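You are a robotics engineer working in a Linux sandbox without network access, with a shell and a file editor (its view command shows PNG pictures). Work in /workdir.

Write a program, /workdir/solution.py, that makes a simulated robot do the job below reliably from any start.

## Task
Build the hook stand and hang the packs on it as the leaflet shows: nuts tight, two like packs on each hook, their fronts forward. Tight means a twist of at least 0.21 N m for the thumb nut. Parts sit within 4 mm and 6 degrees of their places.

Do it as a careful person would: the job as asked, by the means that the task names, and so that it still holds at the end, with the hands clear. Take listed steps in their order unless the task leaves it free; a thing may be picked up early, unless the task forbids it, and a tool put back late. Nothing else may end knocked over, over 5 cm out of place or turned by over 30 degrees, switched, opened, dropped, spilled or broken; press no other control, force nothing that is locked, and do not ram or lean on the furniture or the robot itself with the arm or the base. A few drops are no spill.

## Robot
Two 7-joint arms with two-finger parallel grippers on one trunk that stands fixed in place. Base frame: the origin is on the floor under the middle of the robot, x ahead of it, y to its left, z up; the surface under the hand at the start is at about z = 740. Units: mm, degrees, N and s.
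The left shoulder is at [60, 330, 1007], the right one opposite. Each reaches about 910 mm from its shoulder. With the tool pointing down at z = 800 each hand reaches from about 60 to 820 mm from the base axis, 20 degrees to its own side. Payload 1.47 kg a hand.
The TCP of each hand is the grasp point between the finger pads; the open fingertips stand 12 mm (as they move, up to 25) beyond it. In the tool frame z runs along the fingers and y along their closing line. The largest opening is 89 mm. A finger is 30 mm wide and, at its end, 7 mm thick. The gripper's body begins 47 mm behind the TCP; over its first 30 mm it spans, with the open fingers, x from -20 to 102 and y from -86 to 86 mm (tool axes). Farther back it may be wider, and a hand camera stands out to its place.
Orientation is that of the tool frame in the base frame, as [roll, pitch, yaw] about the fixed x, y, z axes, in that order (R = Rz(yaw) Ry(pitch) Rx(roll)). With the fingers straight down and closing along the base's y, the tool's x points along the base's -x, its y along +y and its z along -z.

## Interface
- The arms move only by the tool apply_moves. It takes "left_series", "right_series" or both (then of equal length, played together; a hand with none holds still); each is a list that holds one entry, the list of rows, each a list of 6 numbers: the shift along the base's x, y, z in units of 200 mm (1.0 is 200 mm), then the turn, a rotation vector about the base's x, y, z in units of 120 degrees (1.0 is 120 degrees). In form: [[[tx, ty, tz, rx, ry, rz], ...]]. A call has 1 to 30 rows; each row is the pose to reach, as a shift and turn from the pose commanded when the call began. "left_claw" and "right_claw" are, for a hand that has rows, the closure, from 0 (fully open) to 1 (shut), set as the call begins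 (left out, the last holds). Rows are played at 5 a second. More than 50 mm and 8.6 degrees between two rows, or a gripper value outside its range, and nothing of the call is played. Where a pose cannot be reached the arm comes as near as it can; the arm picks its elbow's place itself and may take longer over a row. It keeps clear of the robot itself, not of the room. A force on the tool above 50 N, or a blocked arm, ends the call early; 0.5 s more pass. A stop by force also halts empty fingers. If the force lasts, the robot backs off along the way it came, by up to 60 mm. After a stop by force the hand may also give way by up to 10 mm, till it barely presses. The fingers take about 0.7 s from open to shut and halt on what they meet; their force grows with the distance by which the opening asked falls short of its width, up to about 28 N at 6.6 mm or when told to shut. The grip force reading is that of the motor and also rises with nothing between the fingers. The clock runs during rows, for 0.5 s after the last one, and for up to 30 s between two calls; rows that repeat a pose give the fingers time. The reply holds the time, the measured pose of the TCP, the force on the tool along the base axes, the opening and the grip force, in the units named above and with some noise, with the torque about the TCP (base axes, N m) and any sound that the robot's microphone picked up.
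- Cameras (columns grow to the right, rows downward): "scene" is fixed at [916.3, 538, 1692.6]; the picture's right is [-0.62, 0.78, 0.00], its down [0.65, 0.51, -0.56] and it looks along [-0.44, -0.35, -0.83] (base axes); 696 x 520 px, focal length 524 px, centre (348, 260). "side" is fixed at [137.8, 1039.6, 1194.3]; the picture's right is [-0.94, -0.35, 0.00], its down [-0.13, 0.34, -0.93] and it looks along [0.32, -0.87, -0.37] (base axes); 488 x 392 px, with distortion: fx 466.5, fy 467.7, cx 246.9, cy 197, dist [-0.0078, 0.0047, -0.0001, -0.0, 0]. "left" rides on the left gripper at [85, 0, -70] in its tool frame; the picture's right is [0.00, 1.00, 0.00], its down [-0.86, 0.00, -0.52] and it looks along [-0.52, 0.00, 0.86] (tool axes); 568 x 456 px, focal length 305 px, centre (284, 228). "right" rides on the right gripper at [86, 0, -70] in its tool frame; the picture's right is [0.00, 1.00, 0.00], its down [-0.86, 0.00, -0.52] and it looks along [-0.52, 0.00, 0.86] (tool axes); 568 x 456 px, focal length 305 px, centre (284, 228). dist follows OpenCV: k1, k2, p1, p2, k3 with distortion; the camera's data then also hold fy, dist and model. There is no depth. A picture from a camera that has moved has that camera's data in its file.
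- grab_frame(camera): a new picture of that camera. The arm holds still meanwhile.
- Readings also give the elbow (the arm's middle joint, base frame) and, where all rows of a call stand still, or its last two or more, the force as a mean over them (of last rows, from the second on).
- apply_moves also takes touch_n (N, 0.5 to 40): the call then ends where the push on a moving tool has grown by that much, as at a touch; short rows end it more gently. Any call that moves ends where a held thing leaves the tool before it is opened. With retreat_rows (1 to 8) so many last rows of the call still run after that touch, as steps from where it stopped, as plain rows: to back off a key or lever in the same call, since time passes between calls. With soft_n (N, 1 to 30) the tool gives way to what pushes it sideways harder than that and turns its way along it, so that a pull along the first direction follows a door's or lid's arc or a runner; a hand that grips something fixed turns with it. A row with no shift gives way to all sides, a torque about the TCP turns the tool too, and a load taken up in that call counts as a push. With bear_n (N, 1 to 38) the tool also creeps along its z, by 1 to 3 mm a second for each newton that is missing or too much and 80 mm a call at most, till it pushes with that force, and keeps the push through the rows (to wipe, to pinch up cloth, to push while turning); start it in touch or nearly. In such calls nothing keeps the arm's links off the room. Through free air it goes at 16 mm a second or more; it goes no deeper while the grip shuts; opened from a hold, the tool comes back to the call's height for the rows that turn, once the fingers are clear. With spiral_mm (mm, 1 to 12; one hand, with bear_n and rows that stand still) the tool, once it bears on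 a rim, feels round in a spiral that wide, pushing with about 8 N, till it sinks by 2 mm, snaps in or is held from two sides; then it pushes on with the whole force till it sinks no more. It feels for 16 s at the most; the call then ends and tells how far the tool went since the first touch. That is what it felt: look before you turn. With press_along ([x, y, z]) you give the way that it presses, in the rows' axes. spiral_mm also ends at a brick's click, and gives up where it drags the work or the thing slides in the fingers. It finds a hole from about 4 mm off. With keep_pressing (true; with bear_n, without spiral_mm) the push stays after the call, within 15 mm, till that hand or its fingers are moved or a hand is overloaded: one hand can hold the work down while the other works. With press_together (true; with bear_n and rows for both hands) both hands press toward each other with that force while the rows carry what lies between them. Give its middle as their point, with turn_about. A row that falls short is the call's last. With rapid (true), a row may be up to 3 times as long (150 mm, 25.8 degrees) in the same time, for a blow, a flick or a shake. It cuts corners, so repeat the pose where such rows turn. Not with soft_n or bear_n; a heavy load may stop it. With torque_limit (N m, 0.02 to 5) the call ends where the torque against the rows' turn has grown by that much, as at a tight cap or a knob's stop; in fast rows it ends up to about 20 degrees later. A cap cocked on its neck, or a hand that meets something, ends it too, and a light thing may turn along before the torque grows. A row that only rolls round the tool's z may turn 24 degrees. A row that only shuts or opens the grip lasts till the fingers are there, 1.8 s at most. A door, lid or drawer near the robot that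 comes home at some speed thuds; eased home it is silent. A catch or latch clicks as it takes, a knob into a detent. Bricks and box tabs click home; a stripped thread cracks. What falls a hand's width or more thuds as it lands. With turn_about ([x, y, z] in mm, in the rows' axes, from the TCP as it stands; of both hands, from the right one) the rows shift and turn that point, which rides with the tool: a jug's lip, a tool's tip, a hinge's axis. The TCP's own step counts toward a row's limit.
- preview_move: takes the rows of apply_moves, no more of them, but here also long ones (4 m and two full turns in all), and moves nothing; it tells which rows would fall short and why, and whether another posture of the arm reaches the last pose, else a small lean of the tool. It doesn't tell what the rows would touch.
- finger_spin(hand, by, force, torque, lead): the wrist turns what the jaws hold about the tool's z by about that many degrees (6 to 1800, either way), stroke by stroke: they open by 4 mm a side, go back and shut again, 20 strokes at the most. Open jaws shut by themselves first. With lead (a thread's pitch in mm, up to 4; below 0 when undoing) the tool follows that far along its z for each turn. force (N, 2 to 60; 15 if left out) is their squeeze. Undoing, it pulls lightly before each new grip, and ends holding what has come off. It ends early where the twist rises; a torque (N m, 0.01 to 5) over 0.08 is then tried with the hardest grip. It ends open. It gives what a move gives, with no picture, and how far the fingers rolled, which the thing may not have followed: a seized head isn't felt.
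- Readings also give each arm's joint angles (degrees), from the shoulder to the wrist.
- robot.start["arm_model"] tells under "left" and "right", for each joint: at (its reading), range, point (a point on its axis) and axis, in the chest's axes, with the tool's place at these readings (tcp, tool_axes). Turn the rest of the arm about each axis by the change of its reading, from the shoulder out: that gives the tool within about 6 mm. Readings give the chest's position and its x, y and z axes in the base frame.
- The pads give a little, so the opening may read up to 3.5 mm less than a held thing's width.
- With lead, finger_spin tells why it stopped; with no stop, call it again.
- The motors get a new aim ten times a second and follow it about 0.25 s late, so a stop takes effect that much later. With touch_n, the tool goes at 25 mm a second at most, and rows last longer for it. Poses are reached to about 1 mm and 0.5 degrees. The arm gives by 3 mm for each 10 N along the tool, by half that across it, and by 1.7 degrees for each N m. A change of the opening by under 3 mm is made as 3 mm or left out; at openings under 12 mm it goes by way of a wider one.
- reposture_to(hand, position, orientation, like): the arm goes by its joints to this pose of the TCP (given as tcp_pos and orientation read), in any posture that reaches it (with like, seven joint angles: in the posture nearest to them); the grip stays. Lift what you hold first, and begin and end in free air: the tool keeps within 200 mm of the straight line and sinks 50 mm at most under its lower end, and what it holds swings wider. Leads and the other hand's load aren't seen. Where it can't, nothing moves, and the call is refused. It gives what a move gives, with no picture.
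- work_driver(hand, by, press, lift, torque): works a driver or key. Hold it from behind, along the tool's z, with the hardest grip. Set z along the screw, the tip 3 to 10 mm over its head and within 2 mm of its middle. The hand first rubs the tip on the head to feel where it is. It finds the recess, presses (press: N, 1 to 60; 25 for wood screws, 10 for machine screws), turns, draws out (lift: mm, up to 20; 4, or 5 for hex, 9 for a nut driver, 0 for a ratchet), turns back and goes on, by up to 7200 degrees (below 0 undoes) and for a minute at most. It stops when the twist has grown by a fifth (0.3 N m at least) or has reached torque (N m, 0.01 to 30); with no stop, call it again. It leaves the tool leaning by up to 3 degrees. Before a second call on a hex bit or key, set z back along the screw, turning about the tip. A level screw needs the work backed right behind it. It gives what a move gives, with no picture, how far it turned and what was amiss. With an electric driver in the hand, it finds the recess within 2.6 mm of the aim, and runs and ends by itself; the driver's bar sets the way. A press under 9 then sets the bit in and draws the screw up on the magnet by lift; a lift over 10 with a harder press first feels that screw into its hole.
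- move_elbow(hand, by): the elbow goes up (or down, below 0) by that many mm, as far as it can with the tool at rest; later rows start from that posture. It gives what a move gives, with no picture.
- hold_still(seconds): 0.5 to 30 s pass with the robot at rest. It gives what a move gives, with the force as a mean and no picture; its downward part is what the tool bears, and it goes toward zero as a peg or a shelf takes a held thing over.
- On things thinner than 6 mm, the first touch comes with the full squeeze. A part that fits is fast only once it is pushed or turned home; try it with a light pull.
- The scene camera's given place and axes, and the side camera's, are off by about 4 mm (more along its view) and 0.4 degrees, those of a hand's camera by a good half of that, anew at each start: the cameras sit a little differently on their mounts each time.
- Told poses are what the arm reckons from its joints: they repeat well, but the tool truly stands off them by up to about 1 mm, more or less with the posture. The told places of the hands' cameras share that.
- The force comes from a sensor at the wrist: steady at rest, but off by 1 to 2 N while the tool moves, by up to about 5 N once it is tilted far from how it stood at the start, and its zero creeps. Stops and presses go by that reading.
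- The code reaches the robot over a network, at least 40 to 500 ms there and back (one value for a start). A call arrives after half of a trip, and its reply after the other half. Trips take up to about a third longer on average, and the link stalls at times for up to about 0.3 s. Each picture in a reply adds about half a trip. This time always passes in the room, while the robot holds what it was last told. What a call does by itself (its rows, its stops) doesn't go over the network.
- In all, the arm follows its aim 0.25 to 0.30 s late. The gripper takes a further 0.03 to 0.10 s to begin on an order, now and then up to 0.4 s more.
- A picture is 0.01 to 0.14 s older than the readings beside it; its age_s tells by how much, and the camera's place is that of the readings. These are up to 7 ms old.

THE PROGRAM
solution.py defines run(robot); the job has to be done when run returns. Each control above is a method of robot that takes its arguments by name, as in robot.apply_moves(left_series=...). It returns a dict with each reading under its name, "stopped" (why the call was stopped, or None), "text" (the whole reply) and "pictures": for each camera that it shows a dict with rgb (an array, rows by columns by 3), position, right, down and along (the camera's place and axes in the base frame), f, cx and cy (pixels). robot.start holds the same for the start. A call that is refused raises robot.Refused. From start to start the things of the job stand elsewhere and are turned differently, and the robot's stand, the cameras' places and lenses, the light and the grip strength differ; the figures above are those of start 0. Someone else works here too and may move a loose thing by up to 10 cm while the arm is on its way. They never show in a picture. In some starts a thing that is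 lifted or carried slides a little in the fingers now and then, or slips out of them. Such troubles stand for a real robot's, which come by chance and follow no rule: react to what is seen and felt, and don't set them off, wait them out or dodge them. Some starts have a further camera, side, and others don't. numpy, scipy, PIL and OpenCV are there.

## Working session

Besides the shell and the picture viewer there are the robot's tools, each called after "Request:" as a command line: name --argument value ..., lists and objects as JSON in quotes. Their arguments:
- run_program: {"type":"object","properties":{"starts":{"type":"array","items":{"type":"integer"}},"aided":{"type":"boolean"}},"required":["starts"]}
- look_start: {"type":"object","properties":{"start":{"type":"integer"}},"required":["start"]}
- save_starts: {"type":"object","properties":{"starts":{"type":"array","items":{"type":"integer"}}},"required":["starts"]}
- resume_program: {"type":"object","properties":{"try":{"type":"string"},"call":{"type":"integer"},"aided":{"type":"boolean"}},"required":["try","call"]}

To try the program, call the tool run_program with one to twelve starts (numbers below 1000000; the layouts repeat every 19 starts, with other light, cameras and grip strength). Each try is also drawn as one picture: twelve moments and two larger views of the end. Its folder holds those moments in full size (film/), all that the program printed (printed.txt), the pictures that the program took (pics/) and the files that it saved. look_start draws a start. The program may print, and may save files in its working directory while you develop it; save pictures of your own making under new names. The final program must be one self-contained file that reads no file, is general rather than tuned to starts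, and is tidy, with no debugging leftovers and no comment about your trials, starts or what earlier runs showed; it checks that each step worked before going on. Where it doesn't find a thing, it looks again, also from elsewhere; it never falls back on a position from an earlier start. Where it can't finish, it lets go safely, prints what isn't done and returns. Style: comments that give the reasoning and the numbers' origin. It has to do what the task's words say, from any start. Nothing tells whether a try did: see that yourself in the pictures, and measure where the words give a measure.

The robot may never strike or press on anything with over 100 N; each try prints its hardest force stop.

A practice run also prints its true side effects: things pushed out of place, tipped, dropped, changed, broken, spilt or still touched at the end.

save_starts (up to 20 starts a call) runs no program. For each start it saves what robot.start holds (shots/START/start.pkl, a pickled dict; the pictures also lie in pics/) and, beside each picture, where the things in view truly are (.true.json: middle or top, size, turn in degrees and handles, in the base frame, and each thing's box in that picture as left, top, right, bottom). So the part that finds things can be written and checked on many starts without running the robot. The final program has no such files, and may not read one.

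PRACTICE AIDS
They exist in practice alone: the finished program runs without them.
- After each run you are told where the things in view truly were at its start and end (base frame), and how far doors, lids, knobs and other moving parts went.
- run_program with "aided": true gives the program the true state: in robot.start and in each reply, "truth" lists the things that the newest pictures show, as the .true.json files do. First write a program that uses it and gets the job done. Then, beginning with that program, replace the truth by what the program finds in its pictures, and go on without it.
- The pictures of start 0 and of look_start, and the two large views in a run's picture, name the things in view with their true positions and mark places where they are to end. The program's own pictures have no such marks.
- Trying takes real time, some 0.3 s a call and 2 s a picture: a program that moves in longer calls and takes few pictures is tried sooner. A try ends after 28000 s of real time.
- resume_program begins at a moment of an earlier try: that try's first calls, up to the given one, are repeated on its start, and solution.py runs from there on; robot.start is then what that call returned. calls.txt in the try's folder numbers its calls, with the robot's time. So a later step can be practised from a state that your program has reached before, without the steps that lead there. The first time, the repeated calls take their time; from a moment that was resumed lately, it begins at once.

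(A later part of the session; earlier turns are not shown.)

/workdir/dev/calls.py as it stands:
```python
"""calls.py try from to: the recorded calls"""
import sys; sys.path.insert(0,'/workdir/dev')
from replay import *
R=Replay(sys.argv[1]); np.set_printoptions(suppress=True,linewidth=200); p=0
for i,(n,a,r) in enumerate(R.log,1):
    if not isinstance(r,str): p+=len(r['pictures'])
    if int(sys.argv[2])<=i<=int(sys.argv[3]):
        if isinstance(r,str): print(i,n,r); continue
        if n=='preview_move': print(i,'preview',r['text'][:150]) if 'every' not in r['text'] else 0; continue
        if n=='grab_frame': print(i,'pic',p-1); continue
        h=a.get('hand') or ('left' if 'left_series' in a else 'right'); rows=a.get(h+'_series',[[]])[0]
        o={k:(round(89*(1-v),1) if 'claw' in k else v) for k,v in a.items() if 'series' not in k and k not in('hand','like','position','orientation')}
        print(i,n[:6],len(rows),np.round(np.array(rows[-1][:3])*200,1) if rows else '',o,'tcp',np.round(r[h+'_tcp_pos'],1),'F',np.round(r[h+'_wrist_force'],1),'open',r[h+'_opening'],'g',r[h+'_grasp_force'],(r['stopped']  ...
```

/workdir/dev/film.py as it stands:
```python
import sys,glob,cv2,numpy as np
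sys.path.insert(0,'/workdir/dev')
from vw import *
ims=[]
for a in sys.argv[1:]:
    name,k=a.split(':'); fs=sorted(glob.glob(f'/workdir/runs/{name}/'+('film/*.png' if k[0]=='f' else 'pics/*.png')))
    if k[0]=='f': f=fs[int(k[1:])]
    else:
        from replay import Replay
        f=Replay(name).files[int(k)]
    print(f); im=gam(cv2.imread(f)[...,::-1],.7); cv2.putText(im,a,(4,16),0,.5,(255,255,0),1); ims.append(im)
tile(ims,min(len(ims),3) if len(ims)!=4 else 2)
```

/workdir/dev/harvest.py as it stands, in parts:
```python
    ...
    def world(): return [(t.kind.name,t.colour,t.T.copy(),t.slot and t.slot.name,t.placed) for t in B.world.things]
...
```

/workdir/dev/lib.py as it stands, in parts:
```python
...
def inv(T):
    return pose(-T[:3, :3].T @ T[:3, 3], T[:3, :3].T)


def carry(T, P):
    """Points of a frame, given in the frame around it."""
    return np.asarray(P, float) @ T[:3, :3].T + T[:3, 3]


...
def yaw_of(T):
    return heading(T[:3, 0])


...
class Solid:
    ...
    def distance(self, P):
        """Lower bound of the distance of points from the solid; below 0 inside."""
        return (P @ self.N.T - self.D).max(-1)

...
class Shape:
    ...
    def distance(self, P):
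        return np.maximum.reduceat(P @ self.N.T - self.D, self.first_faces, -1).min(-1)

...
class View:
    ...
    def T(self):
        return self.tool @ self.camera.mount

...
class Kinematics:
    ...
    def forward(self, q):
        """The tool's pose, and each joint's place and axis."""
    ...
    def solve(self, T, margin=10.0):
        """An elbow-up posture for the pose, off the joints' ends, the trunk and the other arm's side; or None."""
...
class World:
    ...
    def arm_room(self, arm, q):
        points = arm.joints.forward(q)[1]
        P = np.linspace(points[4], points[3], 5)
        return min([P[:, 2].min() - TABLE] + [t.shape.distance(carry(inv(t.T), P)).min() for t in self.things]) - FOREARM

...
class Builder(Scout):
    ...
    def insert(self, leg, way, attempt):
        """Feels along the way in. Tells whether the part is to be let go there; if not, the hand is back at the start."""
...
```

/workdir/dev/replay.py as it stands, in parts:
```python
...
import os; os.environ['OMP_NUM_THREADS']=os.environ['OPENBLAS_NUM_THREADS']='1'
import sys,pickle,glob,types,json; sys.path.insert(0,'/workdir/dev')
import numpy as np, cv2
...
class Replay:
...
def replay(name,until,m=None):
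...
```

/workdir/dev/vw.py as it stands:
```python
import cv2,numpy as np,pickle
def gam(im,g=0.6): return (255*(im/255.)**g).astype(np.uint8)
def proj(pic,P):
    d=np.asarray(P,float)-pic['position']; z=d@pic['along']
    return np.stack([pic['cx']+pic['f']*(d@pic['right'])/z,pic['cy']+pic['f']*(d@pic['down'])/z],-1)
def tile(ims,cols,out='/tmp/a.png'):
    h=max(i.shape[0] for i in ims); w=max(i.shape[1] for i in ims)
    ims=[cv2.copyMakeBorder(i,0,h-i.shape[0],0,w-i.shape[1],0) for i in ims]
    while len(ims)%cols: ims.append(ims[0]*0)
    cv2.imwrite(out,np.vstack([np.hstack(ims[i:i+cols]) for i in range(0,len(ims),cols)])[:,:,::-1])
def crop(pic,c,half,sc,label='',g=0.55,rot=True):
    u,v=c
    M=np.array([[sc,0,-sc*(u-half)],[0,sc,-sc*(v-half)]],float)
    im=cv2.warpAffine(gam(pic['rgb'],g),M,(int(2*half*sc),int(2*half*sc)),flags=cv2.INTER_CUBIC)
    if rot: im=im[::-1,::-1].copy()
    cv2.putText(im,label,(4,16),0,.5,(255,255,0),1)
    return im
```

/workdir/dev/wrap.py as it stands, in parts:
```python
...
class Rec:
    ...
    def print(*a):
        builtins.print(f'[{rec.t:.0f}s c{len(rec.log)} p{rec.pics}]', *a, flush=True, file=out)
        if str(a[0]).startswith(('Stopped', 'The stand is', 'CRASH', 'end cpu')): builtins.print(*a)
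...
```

```bash
cd /workdir; python3 dev/calls.py 030_start390 400 408 300; python3 dev/calls.py 030_start390 448 453 300; cat > /tmp/t.py <<'E'
import sys; sys.path.insert(0,'/workdir/dev')
from replay import *
np.set_printoptions(suppress=True,precision=1,linewidth=200)
B,m=replay('030_start390',405)
R=Replay('030_start390')
for t in B.world.things: print(t,t.middle,round(m.yaw_of(t.T)))
arm=B.arms[1]
for i in (401,402,404,405,450,451):
    n,a,r=R.log[i-1]
    if 'right_joint angles' not in r: print(i,n); continue
    q=np.array(r['right_joint angles']); T,P,A=arm.joints.forward(q)
    print(i,n,'q',q,'tcp',T[:3,3],'elbow',r['right_elbow'],'room',B.world.arm_room(arm,q)); print(P)
    q2=arm.joints.solve(T,0); print('  solved',q2, None if q2 is None else B.world.arm_room(arm,q2))
E
python3 /tmp/t.py; python3 dev/film.py 030_start390:f8 030_start390:f9 030_start390:f10 030_start390:94
```

```text
400 pic 93
401 apply_ 2 [0. 0. 0.] {'right_claw': 32.8} tcp [ 589.9  -65.2 1020.2] F [ 0.1  0.1 -0.5] open 32.8 g 0.0  
403 apply_ 12 [  50.4  -37.7 -151.4] {} tcp [ 641.  -102.7  869.2] F [ 0.4 -0.2 -0.6] open 32.8 g 0.0  
404 pic 94
405 apply_ 27 [-25.   88.3 -91.9] {'touch_n': 5} tcp [635.  -27.9 794.4] F [ 0.8  0.2 -0.8] open 32.8 g 0.2 stopped in row 27 (right hand): the arm was blocked (forearm on something outside); the commanded pose is now the measured one 
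406 apply_ 2 [0. 0. 0.] {'right_claw': 32.8} tcp [634.8 -28.  794.4] F [ 0.6  0.  -0.6] open 32.8 g 0.1  
407 apply_ 14 [ 19.  -88.2  93.5] {} tcp [ 653.5 -116.8  886.9] F [ 0.7  0.3 -0.8] open 32.8 g 0.0  
408 apply_ 2 [0. 0. 0.] {'right_claw': 89.0} tcp [ 653.5 -116.6  886.7] F [ 0.6  0.2 -0.8] open 88.8 g 0.0  
448 apply_ 4 [ -1.   -2.9 -30. ] {} tcp [ 640.5 -102.9  869.3] F [ 0.9  0.1 -0.6] open 32.8 g 0.0  
449 pic 103
450 apply_ 27 [-25.1  88.  -92. ] {'touch_n': 5} tcp [632.1 -28.9 789.1] F [ 0.6  0.3 -0.5] open 32.8 g 0.1  
451 apply_ 2 [0. 0. 0.] {'right_claw': 32.8} tcp [631.9 -28.6 789.1] F [ 0.6 -0.1 -0.5] open 32.8 g 0.0  
452 apply_ 15 [ 19.9 -88.2  93.4] {} tcp [ 635.9 -102.4  871.1] F [ 0.7  0.5 -0.6] open 32.8 g 0.0  
The left post sits 0.4 mm and 0.2 degrees off its place.
The right post sits 0.6 mm and 0.9 degrees off its place.
The crossbar sits 0.5 mm and 0.8 degrees off its place.
The left nut sits 1.6 mm and 0.5 degrees off its place.
The right post sits 0.4 mm and 1.2 degrees off its place.
The right nut sits 1.3 mm and 0.9 degrees off its place.
The crossbar sits 1.3 mm and 0.5 degrees off its place.
The hook 1 sits 0.2 mm and 0.6 degrees off its place.
The crossbar sits 0.9 mm and 0.3 degrees off its place.
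The hook 2 sits 0.5 mm and 0.8 degrees off its place.
The hook 3 sits 0.5 mm and 0.7 degrees off its place.
Setback: the hook or a neighbour has moved.
The hook is not where it was.
Setback: the hook has to be sought.
The crossbar sits 1.4 mm and 0.4 degrees off its place.
base [465.4 -90.1 746.3] -90
board [489.8 225.  758. ] -90
bar [560.7 -90.3 885.4] -90
easel [ 754.  -299.7  762.8] -92
pink pack [ 589.5 -470.   789.2] 81
pink pack [ 382.6 -426.9  789.3] -41
yellow pack [ 628.  -263.5  789.2] -36
yellow pack [ 619.5 -369.4  789.2] -62
blue pack [ 522.5 -564.4  789.3] 18
blue pack [ 412.3 -519.2  789.2] -100
purple pack [ 411.8 -626.8  789.3] -22
purple pack [ 661.7 -481.8  789.2] -13
nut [ 560.9 -236.1  904.1] -89
hook [560.8 -57.3 891.8] -90
hook [560.7   8.9 891.8] -90
hook [ 560.9 -123.3  891.7] -91
nut [560.5  56.2 904.6] -90
post [560.2  55.8 810.7] -90
post [ 560.4 -236.6  810.2] -89
hook [611.2   1.1 755.8] 106
401 apply_moves q [10.4 25.  21.9 76.9 -9.3 79.9 -7.8] tcp [ 589.9  -64.8 1019.9] elbow [222.0, -280.9, 1252.1] room 215.5807823293365
[[  60.2 -330.  1006.9]
 [  60.2 -330.  1006.9]
 [ 182.1 -307.6 1272.4]
 [ 221.9 -280.4 1251.9]
 [ 525.6 -104.7 1266.7]
 [ 525.6 -104.7 1266.7]
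 [ 589.9  -64.5 1169.7]]
  solved [ 26.6  23.7  -0.   77.   -0.1  79.3 -13.2] 213.2022756528379
402 preview_move
404 grab_frame
405 apply_moves q [ -14.    55.9   40.8   86.5   15.6   46.6 -104.3] tcp [635.6 -28.2 794.3] elbow [325.0, -361.1, 1137.9] room 4.150254917652887
[[  60.2 -330.  1006.9]
 [  60.2 -330.  1006.9]
 [ 295.7 -388.6 1171.1]
 [ 325.6 -360.8 1138.3]
 [ 596.6 -201.2  982. ]
 [ 596.6 -201.2  982. ]
 [ 657.5 -130.   902.1]]
  solved [  14.3   47.7    1.2   83.6   52.4   59.4 -122.6] 19.830393580740406
450 apply_moves q [  -7.6   52.7   31.6   86.1   26.2   48.7 -110.3] tcp [633.  -29.1 788.2] elbow [321.1, -337.1, 1149.0] room 4.014389513714718
[[  60.2 -330.  1006.9]
 [  60.2 -330.  1006.9]
 [ 291.3 -360.7 1184.4]
 [ 321.7 -337.1 1148.9]
 [ 596.5 -195.8  981.9]
 [ 596.5 -195.8  981.9]
 [ 655.9 -130.5  896. ]]
  solved [  14.3   48.1    1.3   83.8   52.5   59.4 -122.7] 14.42471005158211
451 apply_moves q [  -7.5   52.7   31.6   86.1   26.2   48.7 -110.3] tcp [632.5 -28.1 788.2] elbow [321.1, -337.1, 1149.0] room 4.0047543012238975
[[  60.2 -330.  1006.9]
 [  60.2 -330.  1006.9]
 [ 291.4 -360.3 1184.4]
 [ 321.8 -336.7 1148.9]
 [ 596.2 -194.9  981.9]
 [ 596.2 -194.9  981.9]
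 [ 655.5 -129.5  896. ]]
  solved [  14.4   48.1    1.3   83.8   52.5   59.4 -122.7] 14.414733463712196
/workdir/runs/030_start390/film/08_535s.png
/workdir/runs/030_start390/film/09_761s.png
/workdir/runs/030_start390/film/10_1050s.png
/workdir/runs/030_start390/pics/448_right.png
```

View /tmp/a.png

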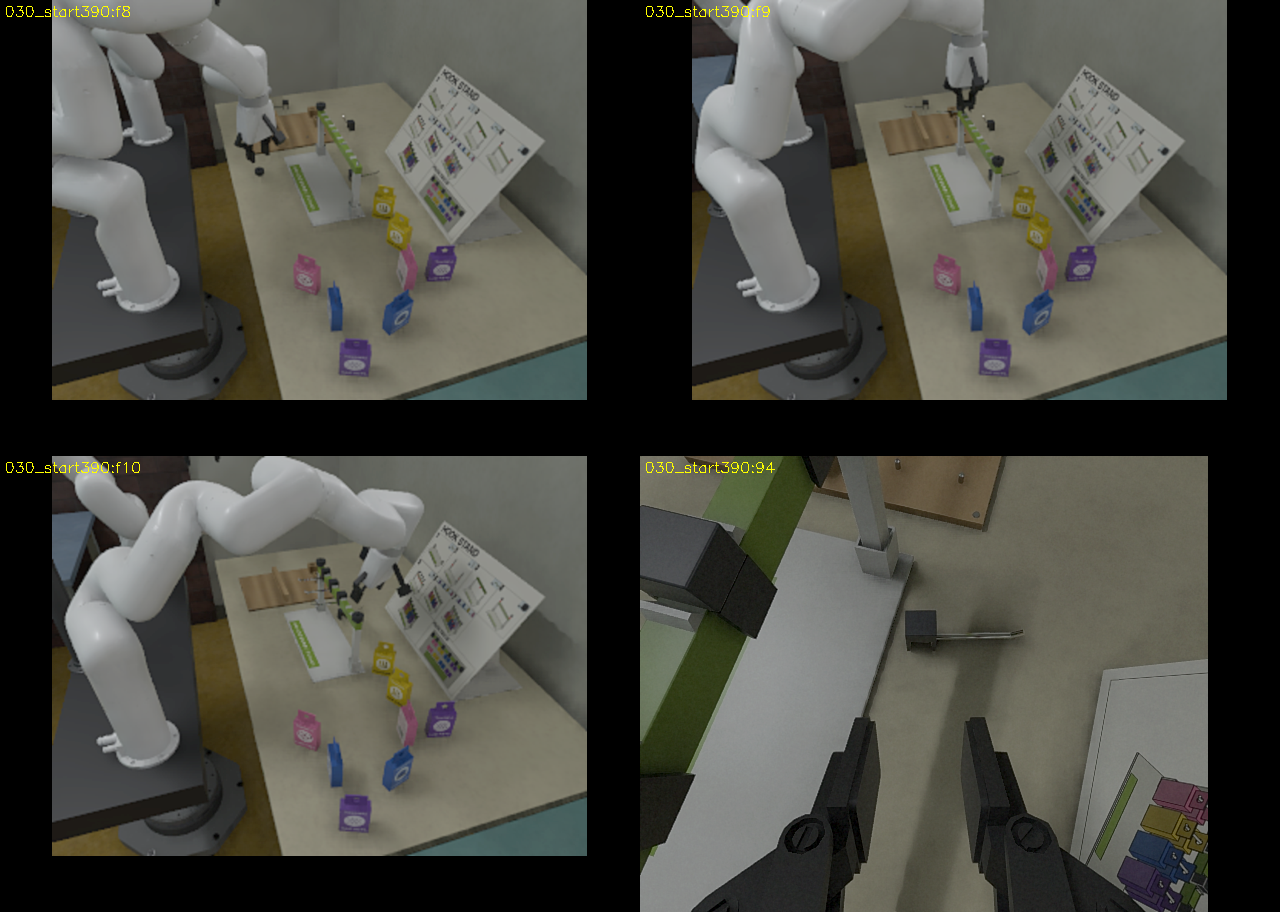

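```bash
cd /workdir; cat > /tmp/t.py <<'E'
import sys; sys.path.insert(0,'/workdir/dev')
from replay import *
import pickle
np.set_printoptions(suppress=True,precision=1,linewidth=200)
B,m=replay('030_start390',401)
R=Replay('030_start390')
arm=B.arms[1]
for i in (405,420,435,450,465,480,494):
  for j in range(i-2,i+3):
    n,a,r=R.log[j-1]
    if 'touch_n' not in a: continue
    q=np.array(r['right_joint angles']); T,P,A=arm.joints.forward(q)
    print(j,'q',q,'tcp',T[:3,3],'axis6',A[5].round(2),(r['stopped'] or '')[:70], r['text'][:200] if not r['stopped'] else '')
    for s in (-80,-40,0,40,80):
        for back in (0,60,130):
            p=P[4]+s*A[5]-back*A[4]
            d=[(round(float(t.shape.distance(m.carry(m.inv(t.T),p)))),str(t)) for t in B.world.things]
            print('    ',s,back,p,min(d),end='')
        print()
E
python3 /tmp/t.py | grep -v sits | cut -c1-330 | head -60; grep -n "def hand_shape" -A32 src/b_parts.py
```

```text
Setback: the hook or a neighbour has moved.
The hook is not where it was.
Setback: the hook has to be sought.
405 q [ -14.    55.9   40.8   86.5   15.6   46.6 -104.3] tcp [635.6 -28.2 794.3] axis6 [0.  0.7 0.7] stopped in row 27 (right hand): the arm was blocked (forearm on someth 
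     -80 0 [ 593.4 -259.6  927.5] (26, 'nut')     -80 60 [ 556.3 -290.7  962.9] (50, 'nut')     -80 130 [ 513.1 -327.  1004.4] (91, 'nut')
     -40 0 [ 595.  -230.4  954.7] (42, 'nut')     -40 60 [ 557.9 -261.5  990.2] (77, 'nut')     -40 130 [ 514.7 -297.8 1031.6] (118, 'nut')
     0 0 [ 596.6 -201.2  982. ] (69, 'nut')     0 60 [ 559.5 -232.3 1017.5] (104, 'nut')     0 130 [ 516.3 -268.6 1058.9] (145, 'nut')
     40 0 [ 598.2 -172.  1009.3] (96, 'nut')     40 60 [ 561.1 -203.1 1044.8] (131, 'nut')     40 130 [ 517.9 -239.4 1086.2] (172, 'nut')
     80 0 [ 599.8 -142.8 1036.6] (123, 'nut')     80 60 [ 562.7 -173.9 1072. ] (159, 'nut')     80 130 [ 519.5 -210.2 1113.5] (200, 'nut')
420 q [ -11.8   54.6   37.7   86.5   19.5   47.1 -106.4] tcp [634.2 -27.5 792.5] axis6 [0.1 0.7 0.7] stopped in row 27 (right hand): the arm was blocked (forearm on someth 
     -80 0 [ 589.5 -257.   928.2] (22, 'nut')     -80 60 [ 552.3 -286.6  964.7] (52, 'nut')     -80 130 [ 508.8 -321.2 1007.3] (94, 'nut')
     -40 0 [ 592.7 -227.7  955.2] (42, 'nut')     -40 60 [ 555.5 -257.3  991.7] (79, 'nut')     -40 130 [ 512.  -291.9 1034.3] (121, 'nut')
     0 0 [ 595.9 -198.4  982.3] (69, 'nut')     0 60 [ 558.6 -228.  1018.8] (106, 'nut')     0 130 [ 515.2 -262.6 1061.3] (148, 'nut')
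     40 0 [ 599.1 -169.1 1009.3] (96, 'nut')     40 60 [ 561.8 -198.7 1045.8] (132, 'nut')     40 130 [ 518.3 -233.3 1088.4] (175, 'nut')
     80 0 [ 602.3 -139.8 1036.3] (123, 'nut')     80 60 [ 565.  -169.4 1072.8] (159, 'nut')     80 130 [ 521.5 -204.  1115.4] (202, 'nut')
435 q [ -10.1   53.9   35.2   86.1   22.2   48.  -108.2] tcp [633.9 -28.5 790.6] axis6 [0.1 0.7 0.7] stopped in row 28 (right hand): the arm was blocked (forearm on someth 
     -80 0 [ 588.3 -256.5  928.4] (21, 'nut')     -80 60 [ 550.7 -284.8  965.5] (53, 'nut')     -80 130 [ 506.7 -317.9 1008.8] (96, 'nut')
     -40 0 [ 592.6 -227.1  955.2] (42, 'nut')     -40 60 [ 555.  -255.5  992.3] (79, 'nut')     -40 130 [ 511.1 -288.5 1035.6] (122, 'nut')
     0 0 [ 597.  -197.7  982. ] (69, 'nut')     0 60 [ 559.3 -226.1 1019.1] (106, 'nut')     0 130 [ 515.4 -259.2 1062.4] (149, 'nut')
     40 0 [ 601.3 -168.4 1008.8] (96, 'nut')     40 60 [ 563.6 -196.7 1046. ] (133, 'nut')     40 130 [ 519.7 -229.8 1089.3] (176, 'nut')
     80 0 [ 605.6 -139.  1035.6] (122, 'nut')     80 60 [ 567.9 -167.4 1072.8] (159, 'nut')     80 130 [ 524.  -200.4 1116.1] (202, 'nut')
450 q [  -7.6   52.7   31.6   86.1   26.2   48.7 -110.3] tcp [633.  -29.1 788.2] axis6 [0.1 0.7 0.7]  t: 1068.4
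left_tcp_pos: [298.5, 559.6, 1080.5]
left_orientation: [179.9, 0.0, -80.1]
left_wrist_force: [-0.9, 0.5, 0.1]
left_wrist_torque: [-0.1, -0.14, 0.01]
left_opening: 88.3
left_grasp_force: 0.0

     -80 0 [ 584.6 -254.6  929. ] (16, 'nut')     -80 60 [ 546.6 -281.2  967.1] (54, 'nut')     -80 130 [ 502.3 -312.2 1011.5] (98, 'nut')
     -40 0 [ 590.5 -225.2  955.5] (43, 'nut')     -40 60 [ 552.6 -251.8  993.6] (80, 'nut')     -40 130 [ 508.3 -282.8 1038. ] (124, 'nut')
     0 0 [ 596.5 -195.8  981.9] (69, 'nut')     0 60 [ 558.5 -222.4 1020. ] (107, 'nut')     0 130 [ 514.2 -253.4 1064.4] (151, 'nut')
     40 0 [ 602.4 -166.4 1008.4] (95, 'nut')     40 60 [ 564.4 -193.  1046.4] (133, 'nut')     40 130 [ 520.1 -224.  1090.9] (177, 'nut')
     80 0 [ 608.3 -137.  1034.8] (122, 'nut')     80 60 [ 570.4 -163.6 1072.9] (159, 'nut')     80 130 [ 526.1 -194.6 1117.3] (203, 'nut')
465 q [  -5.6   52.2   29.9   86.3   28.7   49.4 -111.4] tcp [625.4 -19.6 786.9] axis6 [0.2 0.7 0.7]  t: 1100.4
left_tcp_pos: [299.1, 560.1, 1079.7]
left_orientation: [179.9, 0.0, -80.1]
left_wrist_force: [-0.9, 0.1, -0.1]
left_wrist_torque: [-0.04, -0.15, 0.01]
left_opening: 88.3
left_grasp_force: 0.
     -80 0 [ 580.3 -245.8  927.9] (15, 'nut')     -80 60 [ 542.7 -272.1  966.6] (53, 'nut')     -80 130 [ 498.8 -302.8 1011.7] (98, 'nut')
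     -40 0 [ 586.9 -216.5  954.4] (41, 'nut')     -40 60 [ 549.3 -242.8  993. ] (80, 'nut')     -40 130 [ 505.4 -273.5 1038.1] (124, 'nut')
     0 0 [ 593.6 -187.2  980.8] (68, 'nut')     0 60 [ 556.  -213.5 1019.4] (106, 'nut')     0 130 [ 512.1 -244.2 1064.5] (151, 'nut')
     40 0 [ 600.2 -157.9 1007.2] (94, 'nut')     40 60 [ 562.6 -184.2 1045.8] (132, 'nut')     40 130 [ 518.7 -214.9 1090.9] (177, 'nut')
     80 0 [ 606.9 -128.6 1033.6] (120, 'nut')     80 60 [ 569.3 -154.9 1072.3] (159, 'nut')     80 130 [ 525.4 -185.6 1117.3] (203, 'nut')
480 q [  -2.8   52.9   27.1   84.5   30.6   51.8 -112.8] tcp [620.2 -12.7 780.7] axis6 [0.2 0.7 0.7]  t: 1133.7
left_tcp_pos: [299.4, 560.2, 1079.5]
left_orientation: [179.9, 0.0, -80.1]
left_wrist_force: [-0.9, 0.9, 0.4]
left_wrist_torque: [-0.17, -0.14, 0.01]
left_opening: 88.3
left_grasp_force: 0.0
     -80 0 [ 582.6 -239.   923.7] (11, 'nut')     -80 60 [ 544.7 -264.4  962.6] (49, 'nut')     -80 130 [ 500.4 -294.  1008. ] (94, 'nut')
     -40 0 [ 589.7 -209.5  949.8] (37, 'nut')     -40 60 [ 551.8 -234.9  988.7] (75, 'nut')     -40 130 [ 507.5 -264.5 1034.2] (120, 'nut')
     0 0 [ 596.8 -180.   975.9] (63, 'nut')     0 60 [ 558.9 -205.4 1014.9] (101, 'nut')     0 130 [ 514.6 -235.1 1060.3] (147, 'nut')
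     40 0 [ 603.9 -150.6 1002. ] (89, 'nut')     40 60 [ 566. -176. 1041.] (128, 'nut')     40 130 [ 521.7 -205.6 1086.4] (173, 'nut')
     80 0 [ 611.  -121.1 1028.2] (115, 'nut')     80 60 [ 573.1 -146.5 1067.1] (154, 'nut')     80 130 [ 528.8 -176.2 1112.5] (199, 'nut')
494 q [  -2.2   52.3   26.3   85.1   32.1   51.4 -113.6] tcp [619.7 -11.5 781.5] axis6 [0.2 0.7 0.7]  t: 1167.5
left_tcp_pos: [299.4, 560.2, 1079.6]
169:def hand_shape(opening):
170-    """Fingers, links, body, camera and wrist, as measured with the other hand's camera and by touch."""
171-    w = int(round(opening))
172-    if w not in HANDS:
173-        tip, y = fingertip(w), w / 2
174-        knuckle = (np.interp(w, (0, 18, 56, 89), (52, 60, 76, 87)), np.interp(w, (0, 18, 56, 89), (-40, -43, -55, -68)))
175-        link = [(y + 1, tip - 43), (min(y, 30), -60), (50, -86), (knuckle[0], knuckle[1] - 6), knuckle, (y + 14, tip - 42)]
176-        link = cv2.convexHull(np.float32(link))[:, 0]
177-        solids = []
178-        for side in (0, 180):
179-            T = pose(R=turn(EZ, side))
180-            solids += [Solid(rectangle(-15, 15, y, y + 7), tip - 43, tip, T),
181-                       Solid(rectangle(-15, 15, y + 7, y + 14), tip - 43, tip - 7.5, T),
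182-                       Solid(link, -14, 14, T @ pose(R=np.c_[EY, EZ, EX]))]
183-        solids += [Solid([(-38, -150), (38, -150), (27, -47), (-27, -47)], -53, 53, pose(R=FACING_FRONT)),
184-                   box(-57, -30, -27, 27, -120, -80), Solid(circle(52, 8), -260, -150),
185-                   Solid([(35, -130), (103, -88), (103, -54), (72, -54), (35, -115)], -16, 16, pose(R=FACING_FRONT))]
186-        HANDS[w] = Shape(solids, step=4.0), Shape(solids[:7], step=50.0)
187-    return HANDS[w]
```

```bash
cd /workdir; tail -42 runs/030_start392/log.txt | cut -c1-200; echo; grep -n -B8 -A8 "did not get hold" runs/030_start393/log.txt | cut -c1-200; python3 dev/film.py 030_start392:119 030_start392:120 030_start392:121 030_start392:122 030_start392:123 030_start392:124
```

```text
[916s c302 p68] The hook 1 sits 0.3 mm and 0.4 degrees off its place.
[926s c308 p70] right hook [495. 238. 748.] -> hook 2 cost 4.7 tilts 7 8 G [ 2.  0. 37.] cpu 211
[970s c330 p74] The hook 2 sits 0.2 mm and 0.9 degrees off its place.
[983s c337 p76] right hook [626. 198. 746.] -> hook 3 cost 8.4 tilts 14 15 G [ 4.  0. 37.] cpu 218
[1032s c361 p80] The hook 3 sits 0.6 mm and 0.5 degrees off its place.
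[1049s c369 p82] The crossbar sits 0.5 mm and 0.7 degrees off its place.
[1059s c375 p84] left hook [769. 299. 740.] -> hook 4 cost 5.1 tilts 0 0 G [ 0.  0. 37.] cpu 223
[1099s c397 p88] The hook 4 sits 1.0 mm and 0.6 degrees off its place.
[1115s c405 p90] right pink pack [ 609. -472.  740.] -> back pink pack cost 8.2 tilts 0 1 G [ 0. -9. 83.] cpu 230
[1166s c428 p94] The back pink pack sits 1.5 mm and 0.7 degrees off its place.
[1177s c434 p96] right yellow pack [ 664. -288.  739.] -> back yellow pack cost 14.8 tilts 7 6 G [ 0. -7. 83.] cpu 240
[1225s c456 p100] The back yellow pack sits 0.7 mm and 0.8 degrees off its place.
[1234s c462 p102] right blue pack [ 489. -222.  739.] -> back blue pack cost 4.6 tilts 0 1 G [ 0. -9. 83.] cpu 247
[1266s c476 p105]    in hand [-0.2  0.   0.2] [0.  3.3 0. ] True
[1288s c488 p107] The back blue pack sits 0.7 mm and 1.0 degrees off its place.
[1297s c494 p109] The hook 4 sits 0.9 mm and 1.0 degrees off its place.
[1309s c500 p111] right purple pack [ 447. -612.  740.] -> back purple pack cost 7.9 tilts 0 1 G [ 0. -9. 83.] cpu 258
[1343s c514 p114]    in hand [ 0.7 -0.1 -1.1] [-0.   2.3  0. ] True
[1365s c526 p116] The back purple pack sits 1.0 mm and 0.4 degrees off its place.
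[1373s c532 p118] right pink pack [ 482. -273.  739.] -> front pink pack cost 2.8 tilts 7 6 G [ 0. -3. 77.] cpu 263
[1401s c542 p119]    stop: apply_moves stopped in row 11 (right hand): the held thing left the tool; the commanded pose is now th
[1401s c542 p119] Setback: the pink pack slipped out of the fingers.
[1401s c542 p119] The pink pack is not where it was.
[1650s c684 p161] Setback: there was no part for the front pink pack.
[1650s c684 p161] The pink pack is not where it was.
[1852s c801 p198] Setback: there was no part for the front pink pack.
[1938s c852 p214] Setback: there was no part for the front pink pack.
[1938s c852 p214] The pink pack is not where it was.
[2163s c989 p255] Setback: there was no part for the front pink pack.
[2163s c989 p255] The pink pack is not where it was.
[2373s c1119 p294] Setback: there was no part for the front pink pack.
[2373s c1119 p294] The pink pack is not where it was.
[2488s c1185 p315] The pink pack is not where it was.
[2545s c1202 p320] The pink pack is not where it was.
[2545s c1202 p320] Setback: the pink pack has to be sought.
[2588s c1219 p325] The pink pack is not where it was.
[2588s c1219 p325] Setback: the pink pack has to be sought.
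[2695s c1285 p346] The pink pack is not where it was.
[2904s c1415 p387] Setback: there was no part for the front pink pack.
[2904s c1415 p387] Stopped: the front pink pack cannot be put in place.
[2934s c1418 p387] Not done: front pink pack, front yellow pack, front blue pack, front purple pack.
[2934s c1418 p387] end cpu 642

8-[320s c186 p46]    stop: apply_moves stopped in row 11 (left hand): the force on the tool changed by as much as was asked; the 
9-[471s c191 p46]    stop: finger_spin the twist at the wrist rose to the torque asked for
10-[481s c200 p48] The left nut sits 1.1 mm and 0.6 degrees off its place.
11-[481s c200 p48] left nut [528. 206. 754.] -> spot cost 27.2 tilts 37 53 G [17.  0. 25.] cpu 116
12-[510s c214 p51]    in hand [ 5.4 -0.1  0.9] [  0.  -18.4  -0. ] True
13-[525s c225 p53]    examine nut: moved 10.4 mm 14 deg, up [0. 0. 1.]
14-[540s c233 p55] The right post sits 0.8 mm and 0.2 degrees off its place.
15-[547s c239 p57] right nut [424. 107. 740.] -> right nut cost 1.5 tilts 0 0 G [ 0.  0. 29.] cpu 122
16:[560s c247 p58] Setback: the fingers did not get hold of the nut.
17-[566s c254 p60] The nut is not where it was.
18-[566s c254 p60] Setback: the nut has to be sought.
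19-[584s c269 p65] right nut [374.  84. 740.] -> right nut cost 3.2 tilts 3 0 G [ 0.  0. 29.] cpu 130
20-[607s c280 p67]    stop: apply_moves stopped in row 11 (right hand): the force on the tool changed by as much as was asked; the
21-[764s c285 p67]    stop: finger_spin the twist at the wrist rose to the torque asked for
22-[774s c294 p69] The right nut sits 2.3 mm and 0.5 degrees off its place.
23-[792s c308 p73] left hook [559. 349. 748.] -> hook 1 cost 2.3 tilts 0 0 G [ 0.  0. 37.] cpu 136
24-[828s c331 p77] The hook 1 sits 0.6 mm and 0.4 degrees off its place.
--
42-[1240s c555 p125] right blue pack [ 396. -233.  740.] -> back blue pack cost 4.3 tilts 7 9 G [  0. -11.  83.] cpu 201
43-[1268s c568 p128]    in hand [ 0.3 -0.3 -5.1] [-0.2  1.   0. ] True
44-[1289s c580 p130] The back blue pack sits 0.8 mm and 0.8 degrees off its place.
45-[1296s c586 p132] right purple pack [ 433. -173.  740.] -> back purple pack cost 5.6 tilts 7 9 G [  0. -11.  83.] cpu 209
46-[1340s c609 p136] The back purple pack sits 0.7 mm and 1.2 degrees off its place.
47-[1347s c615 p138] right pink pack [ 479. -415.  740.] -> front pink pack cost 1.2 tilts 0 1 G [ 0. -5. 77.] cpu 213
48-[1388s c637 p142] The front pink pack sits 0.8 mm and 0.7 degrees off its place.
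49-[1414s c644 p144] right yellow pack [709.  62. 740.] -> spot cost 29.3 tilts 45 45 G [-35.   0.  51.] cpu 249
50:[1448s c651 p145] Setback: the fingers did not get hold of the yellow pack.
51-[1462s c659 p147] right yellow pack [709.  61. 740.] -> spot cost 30.3 tilts 45 45 G [-35.   0.  51.] cpu 268
52-[1493s c664 p148]    stop: apply_moves stopped in row 28 (right hand): the arm was blocked (forearm on something outside); the co
53:[1497s c666 p148] Setback: the fingers did not get hold of the yellow pack.
54-[1549s c683 p152] left yellow pack [709.  62. 740.] -> spot cost 24.6 tilts 45 45 G [31.  0. 47.] cpu 302
55-[1593s c695 p154]    stop: apply_moves stopped in row 13 (left hand): the force on the tool changed by as much as was asked; the 
56-[1611s c711 p158] The hook 2 sits 0.2 mm and 3.3 degrees off its place.
57-[1611s c711 p158] left yellow pack [420.  41. 740.] -> front yellow pack cost 5.5 tilts 1 1 G [ 0. -5. 83.] cpu 310
58-[1646s c732 p162] The front yellow pack sits 0.6 mm and 0.5 degrees off its place.
59-[1657s c740 p164] right blue pack [ 383. -300.  740.] -> front blue pack cost 1.4 tilts 0 1 G [ 0. -5. 83.] cpu 314
60-[1692s c761 p168] The front blue pack sits 0.8 mm and 0.6 degrees off its place.
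61-[1700s c767 p170] right purple pack [ 497. -106.  740.] -> front purple pack cost 9.7 tilts 15 16 G [  0. -14.  82.] cpu 321
/workdir/runs/030_start392/pics/593_right.png
/workdir/runs/030_start392/pics/605_right.png
/workdir/runs/030_start392/pics/608_right.png
/workdir/runs/030_start392/pics/612_right.png
/workdir/runs/030_start392/pics/615_right.png
/workdir/runs/030_start392/pics/618_right.png
```

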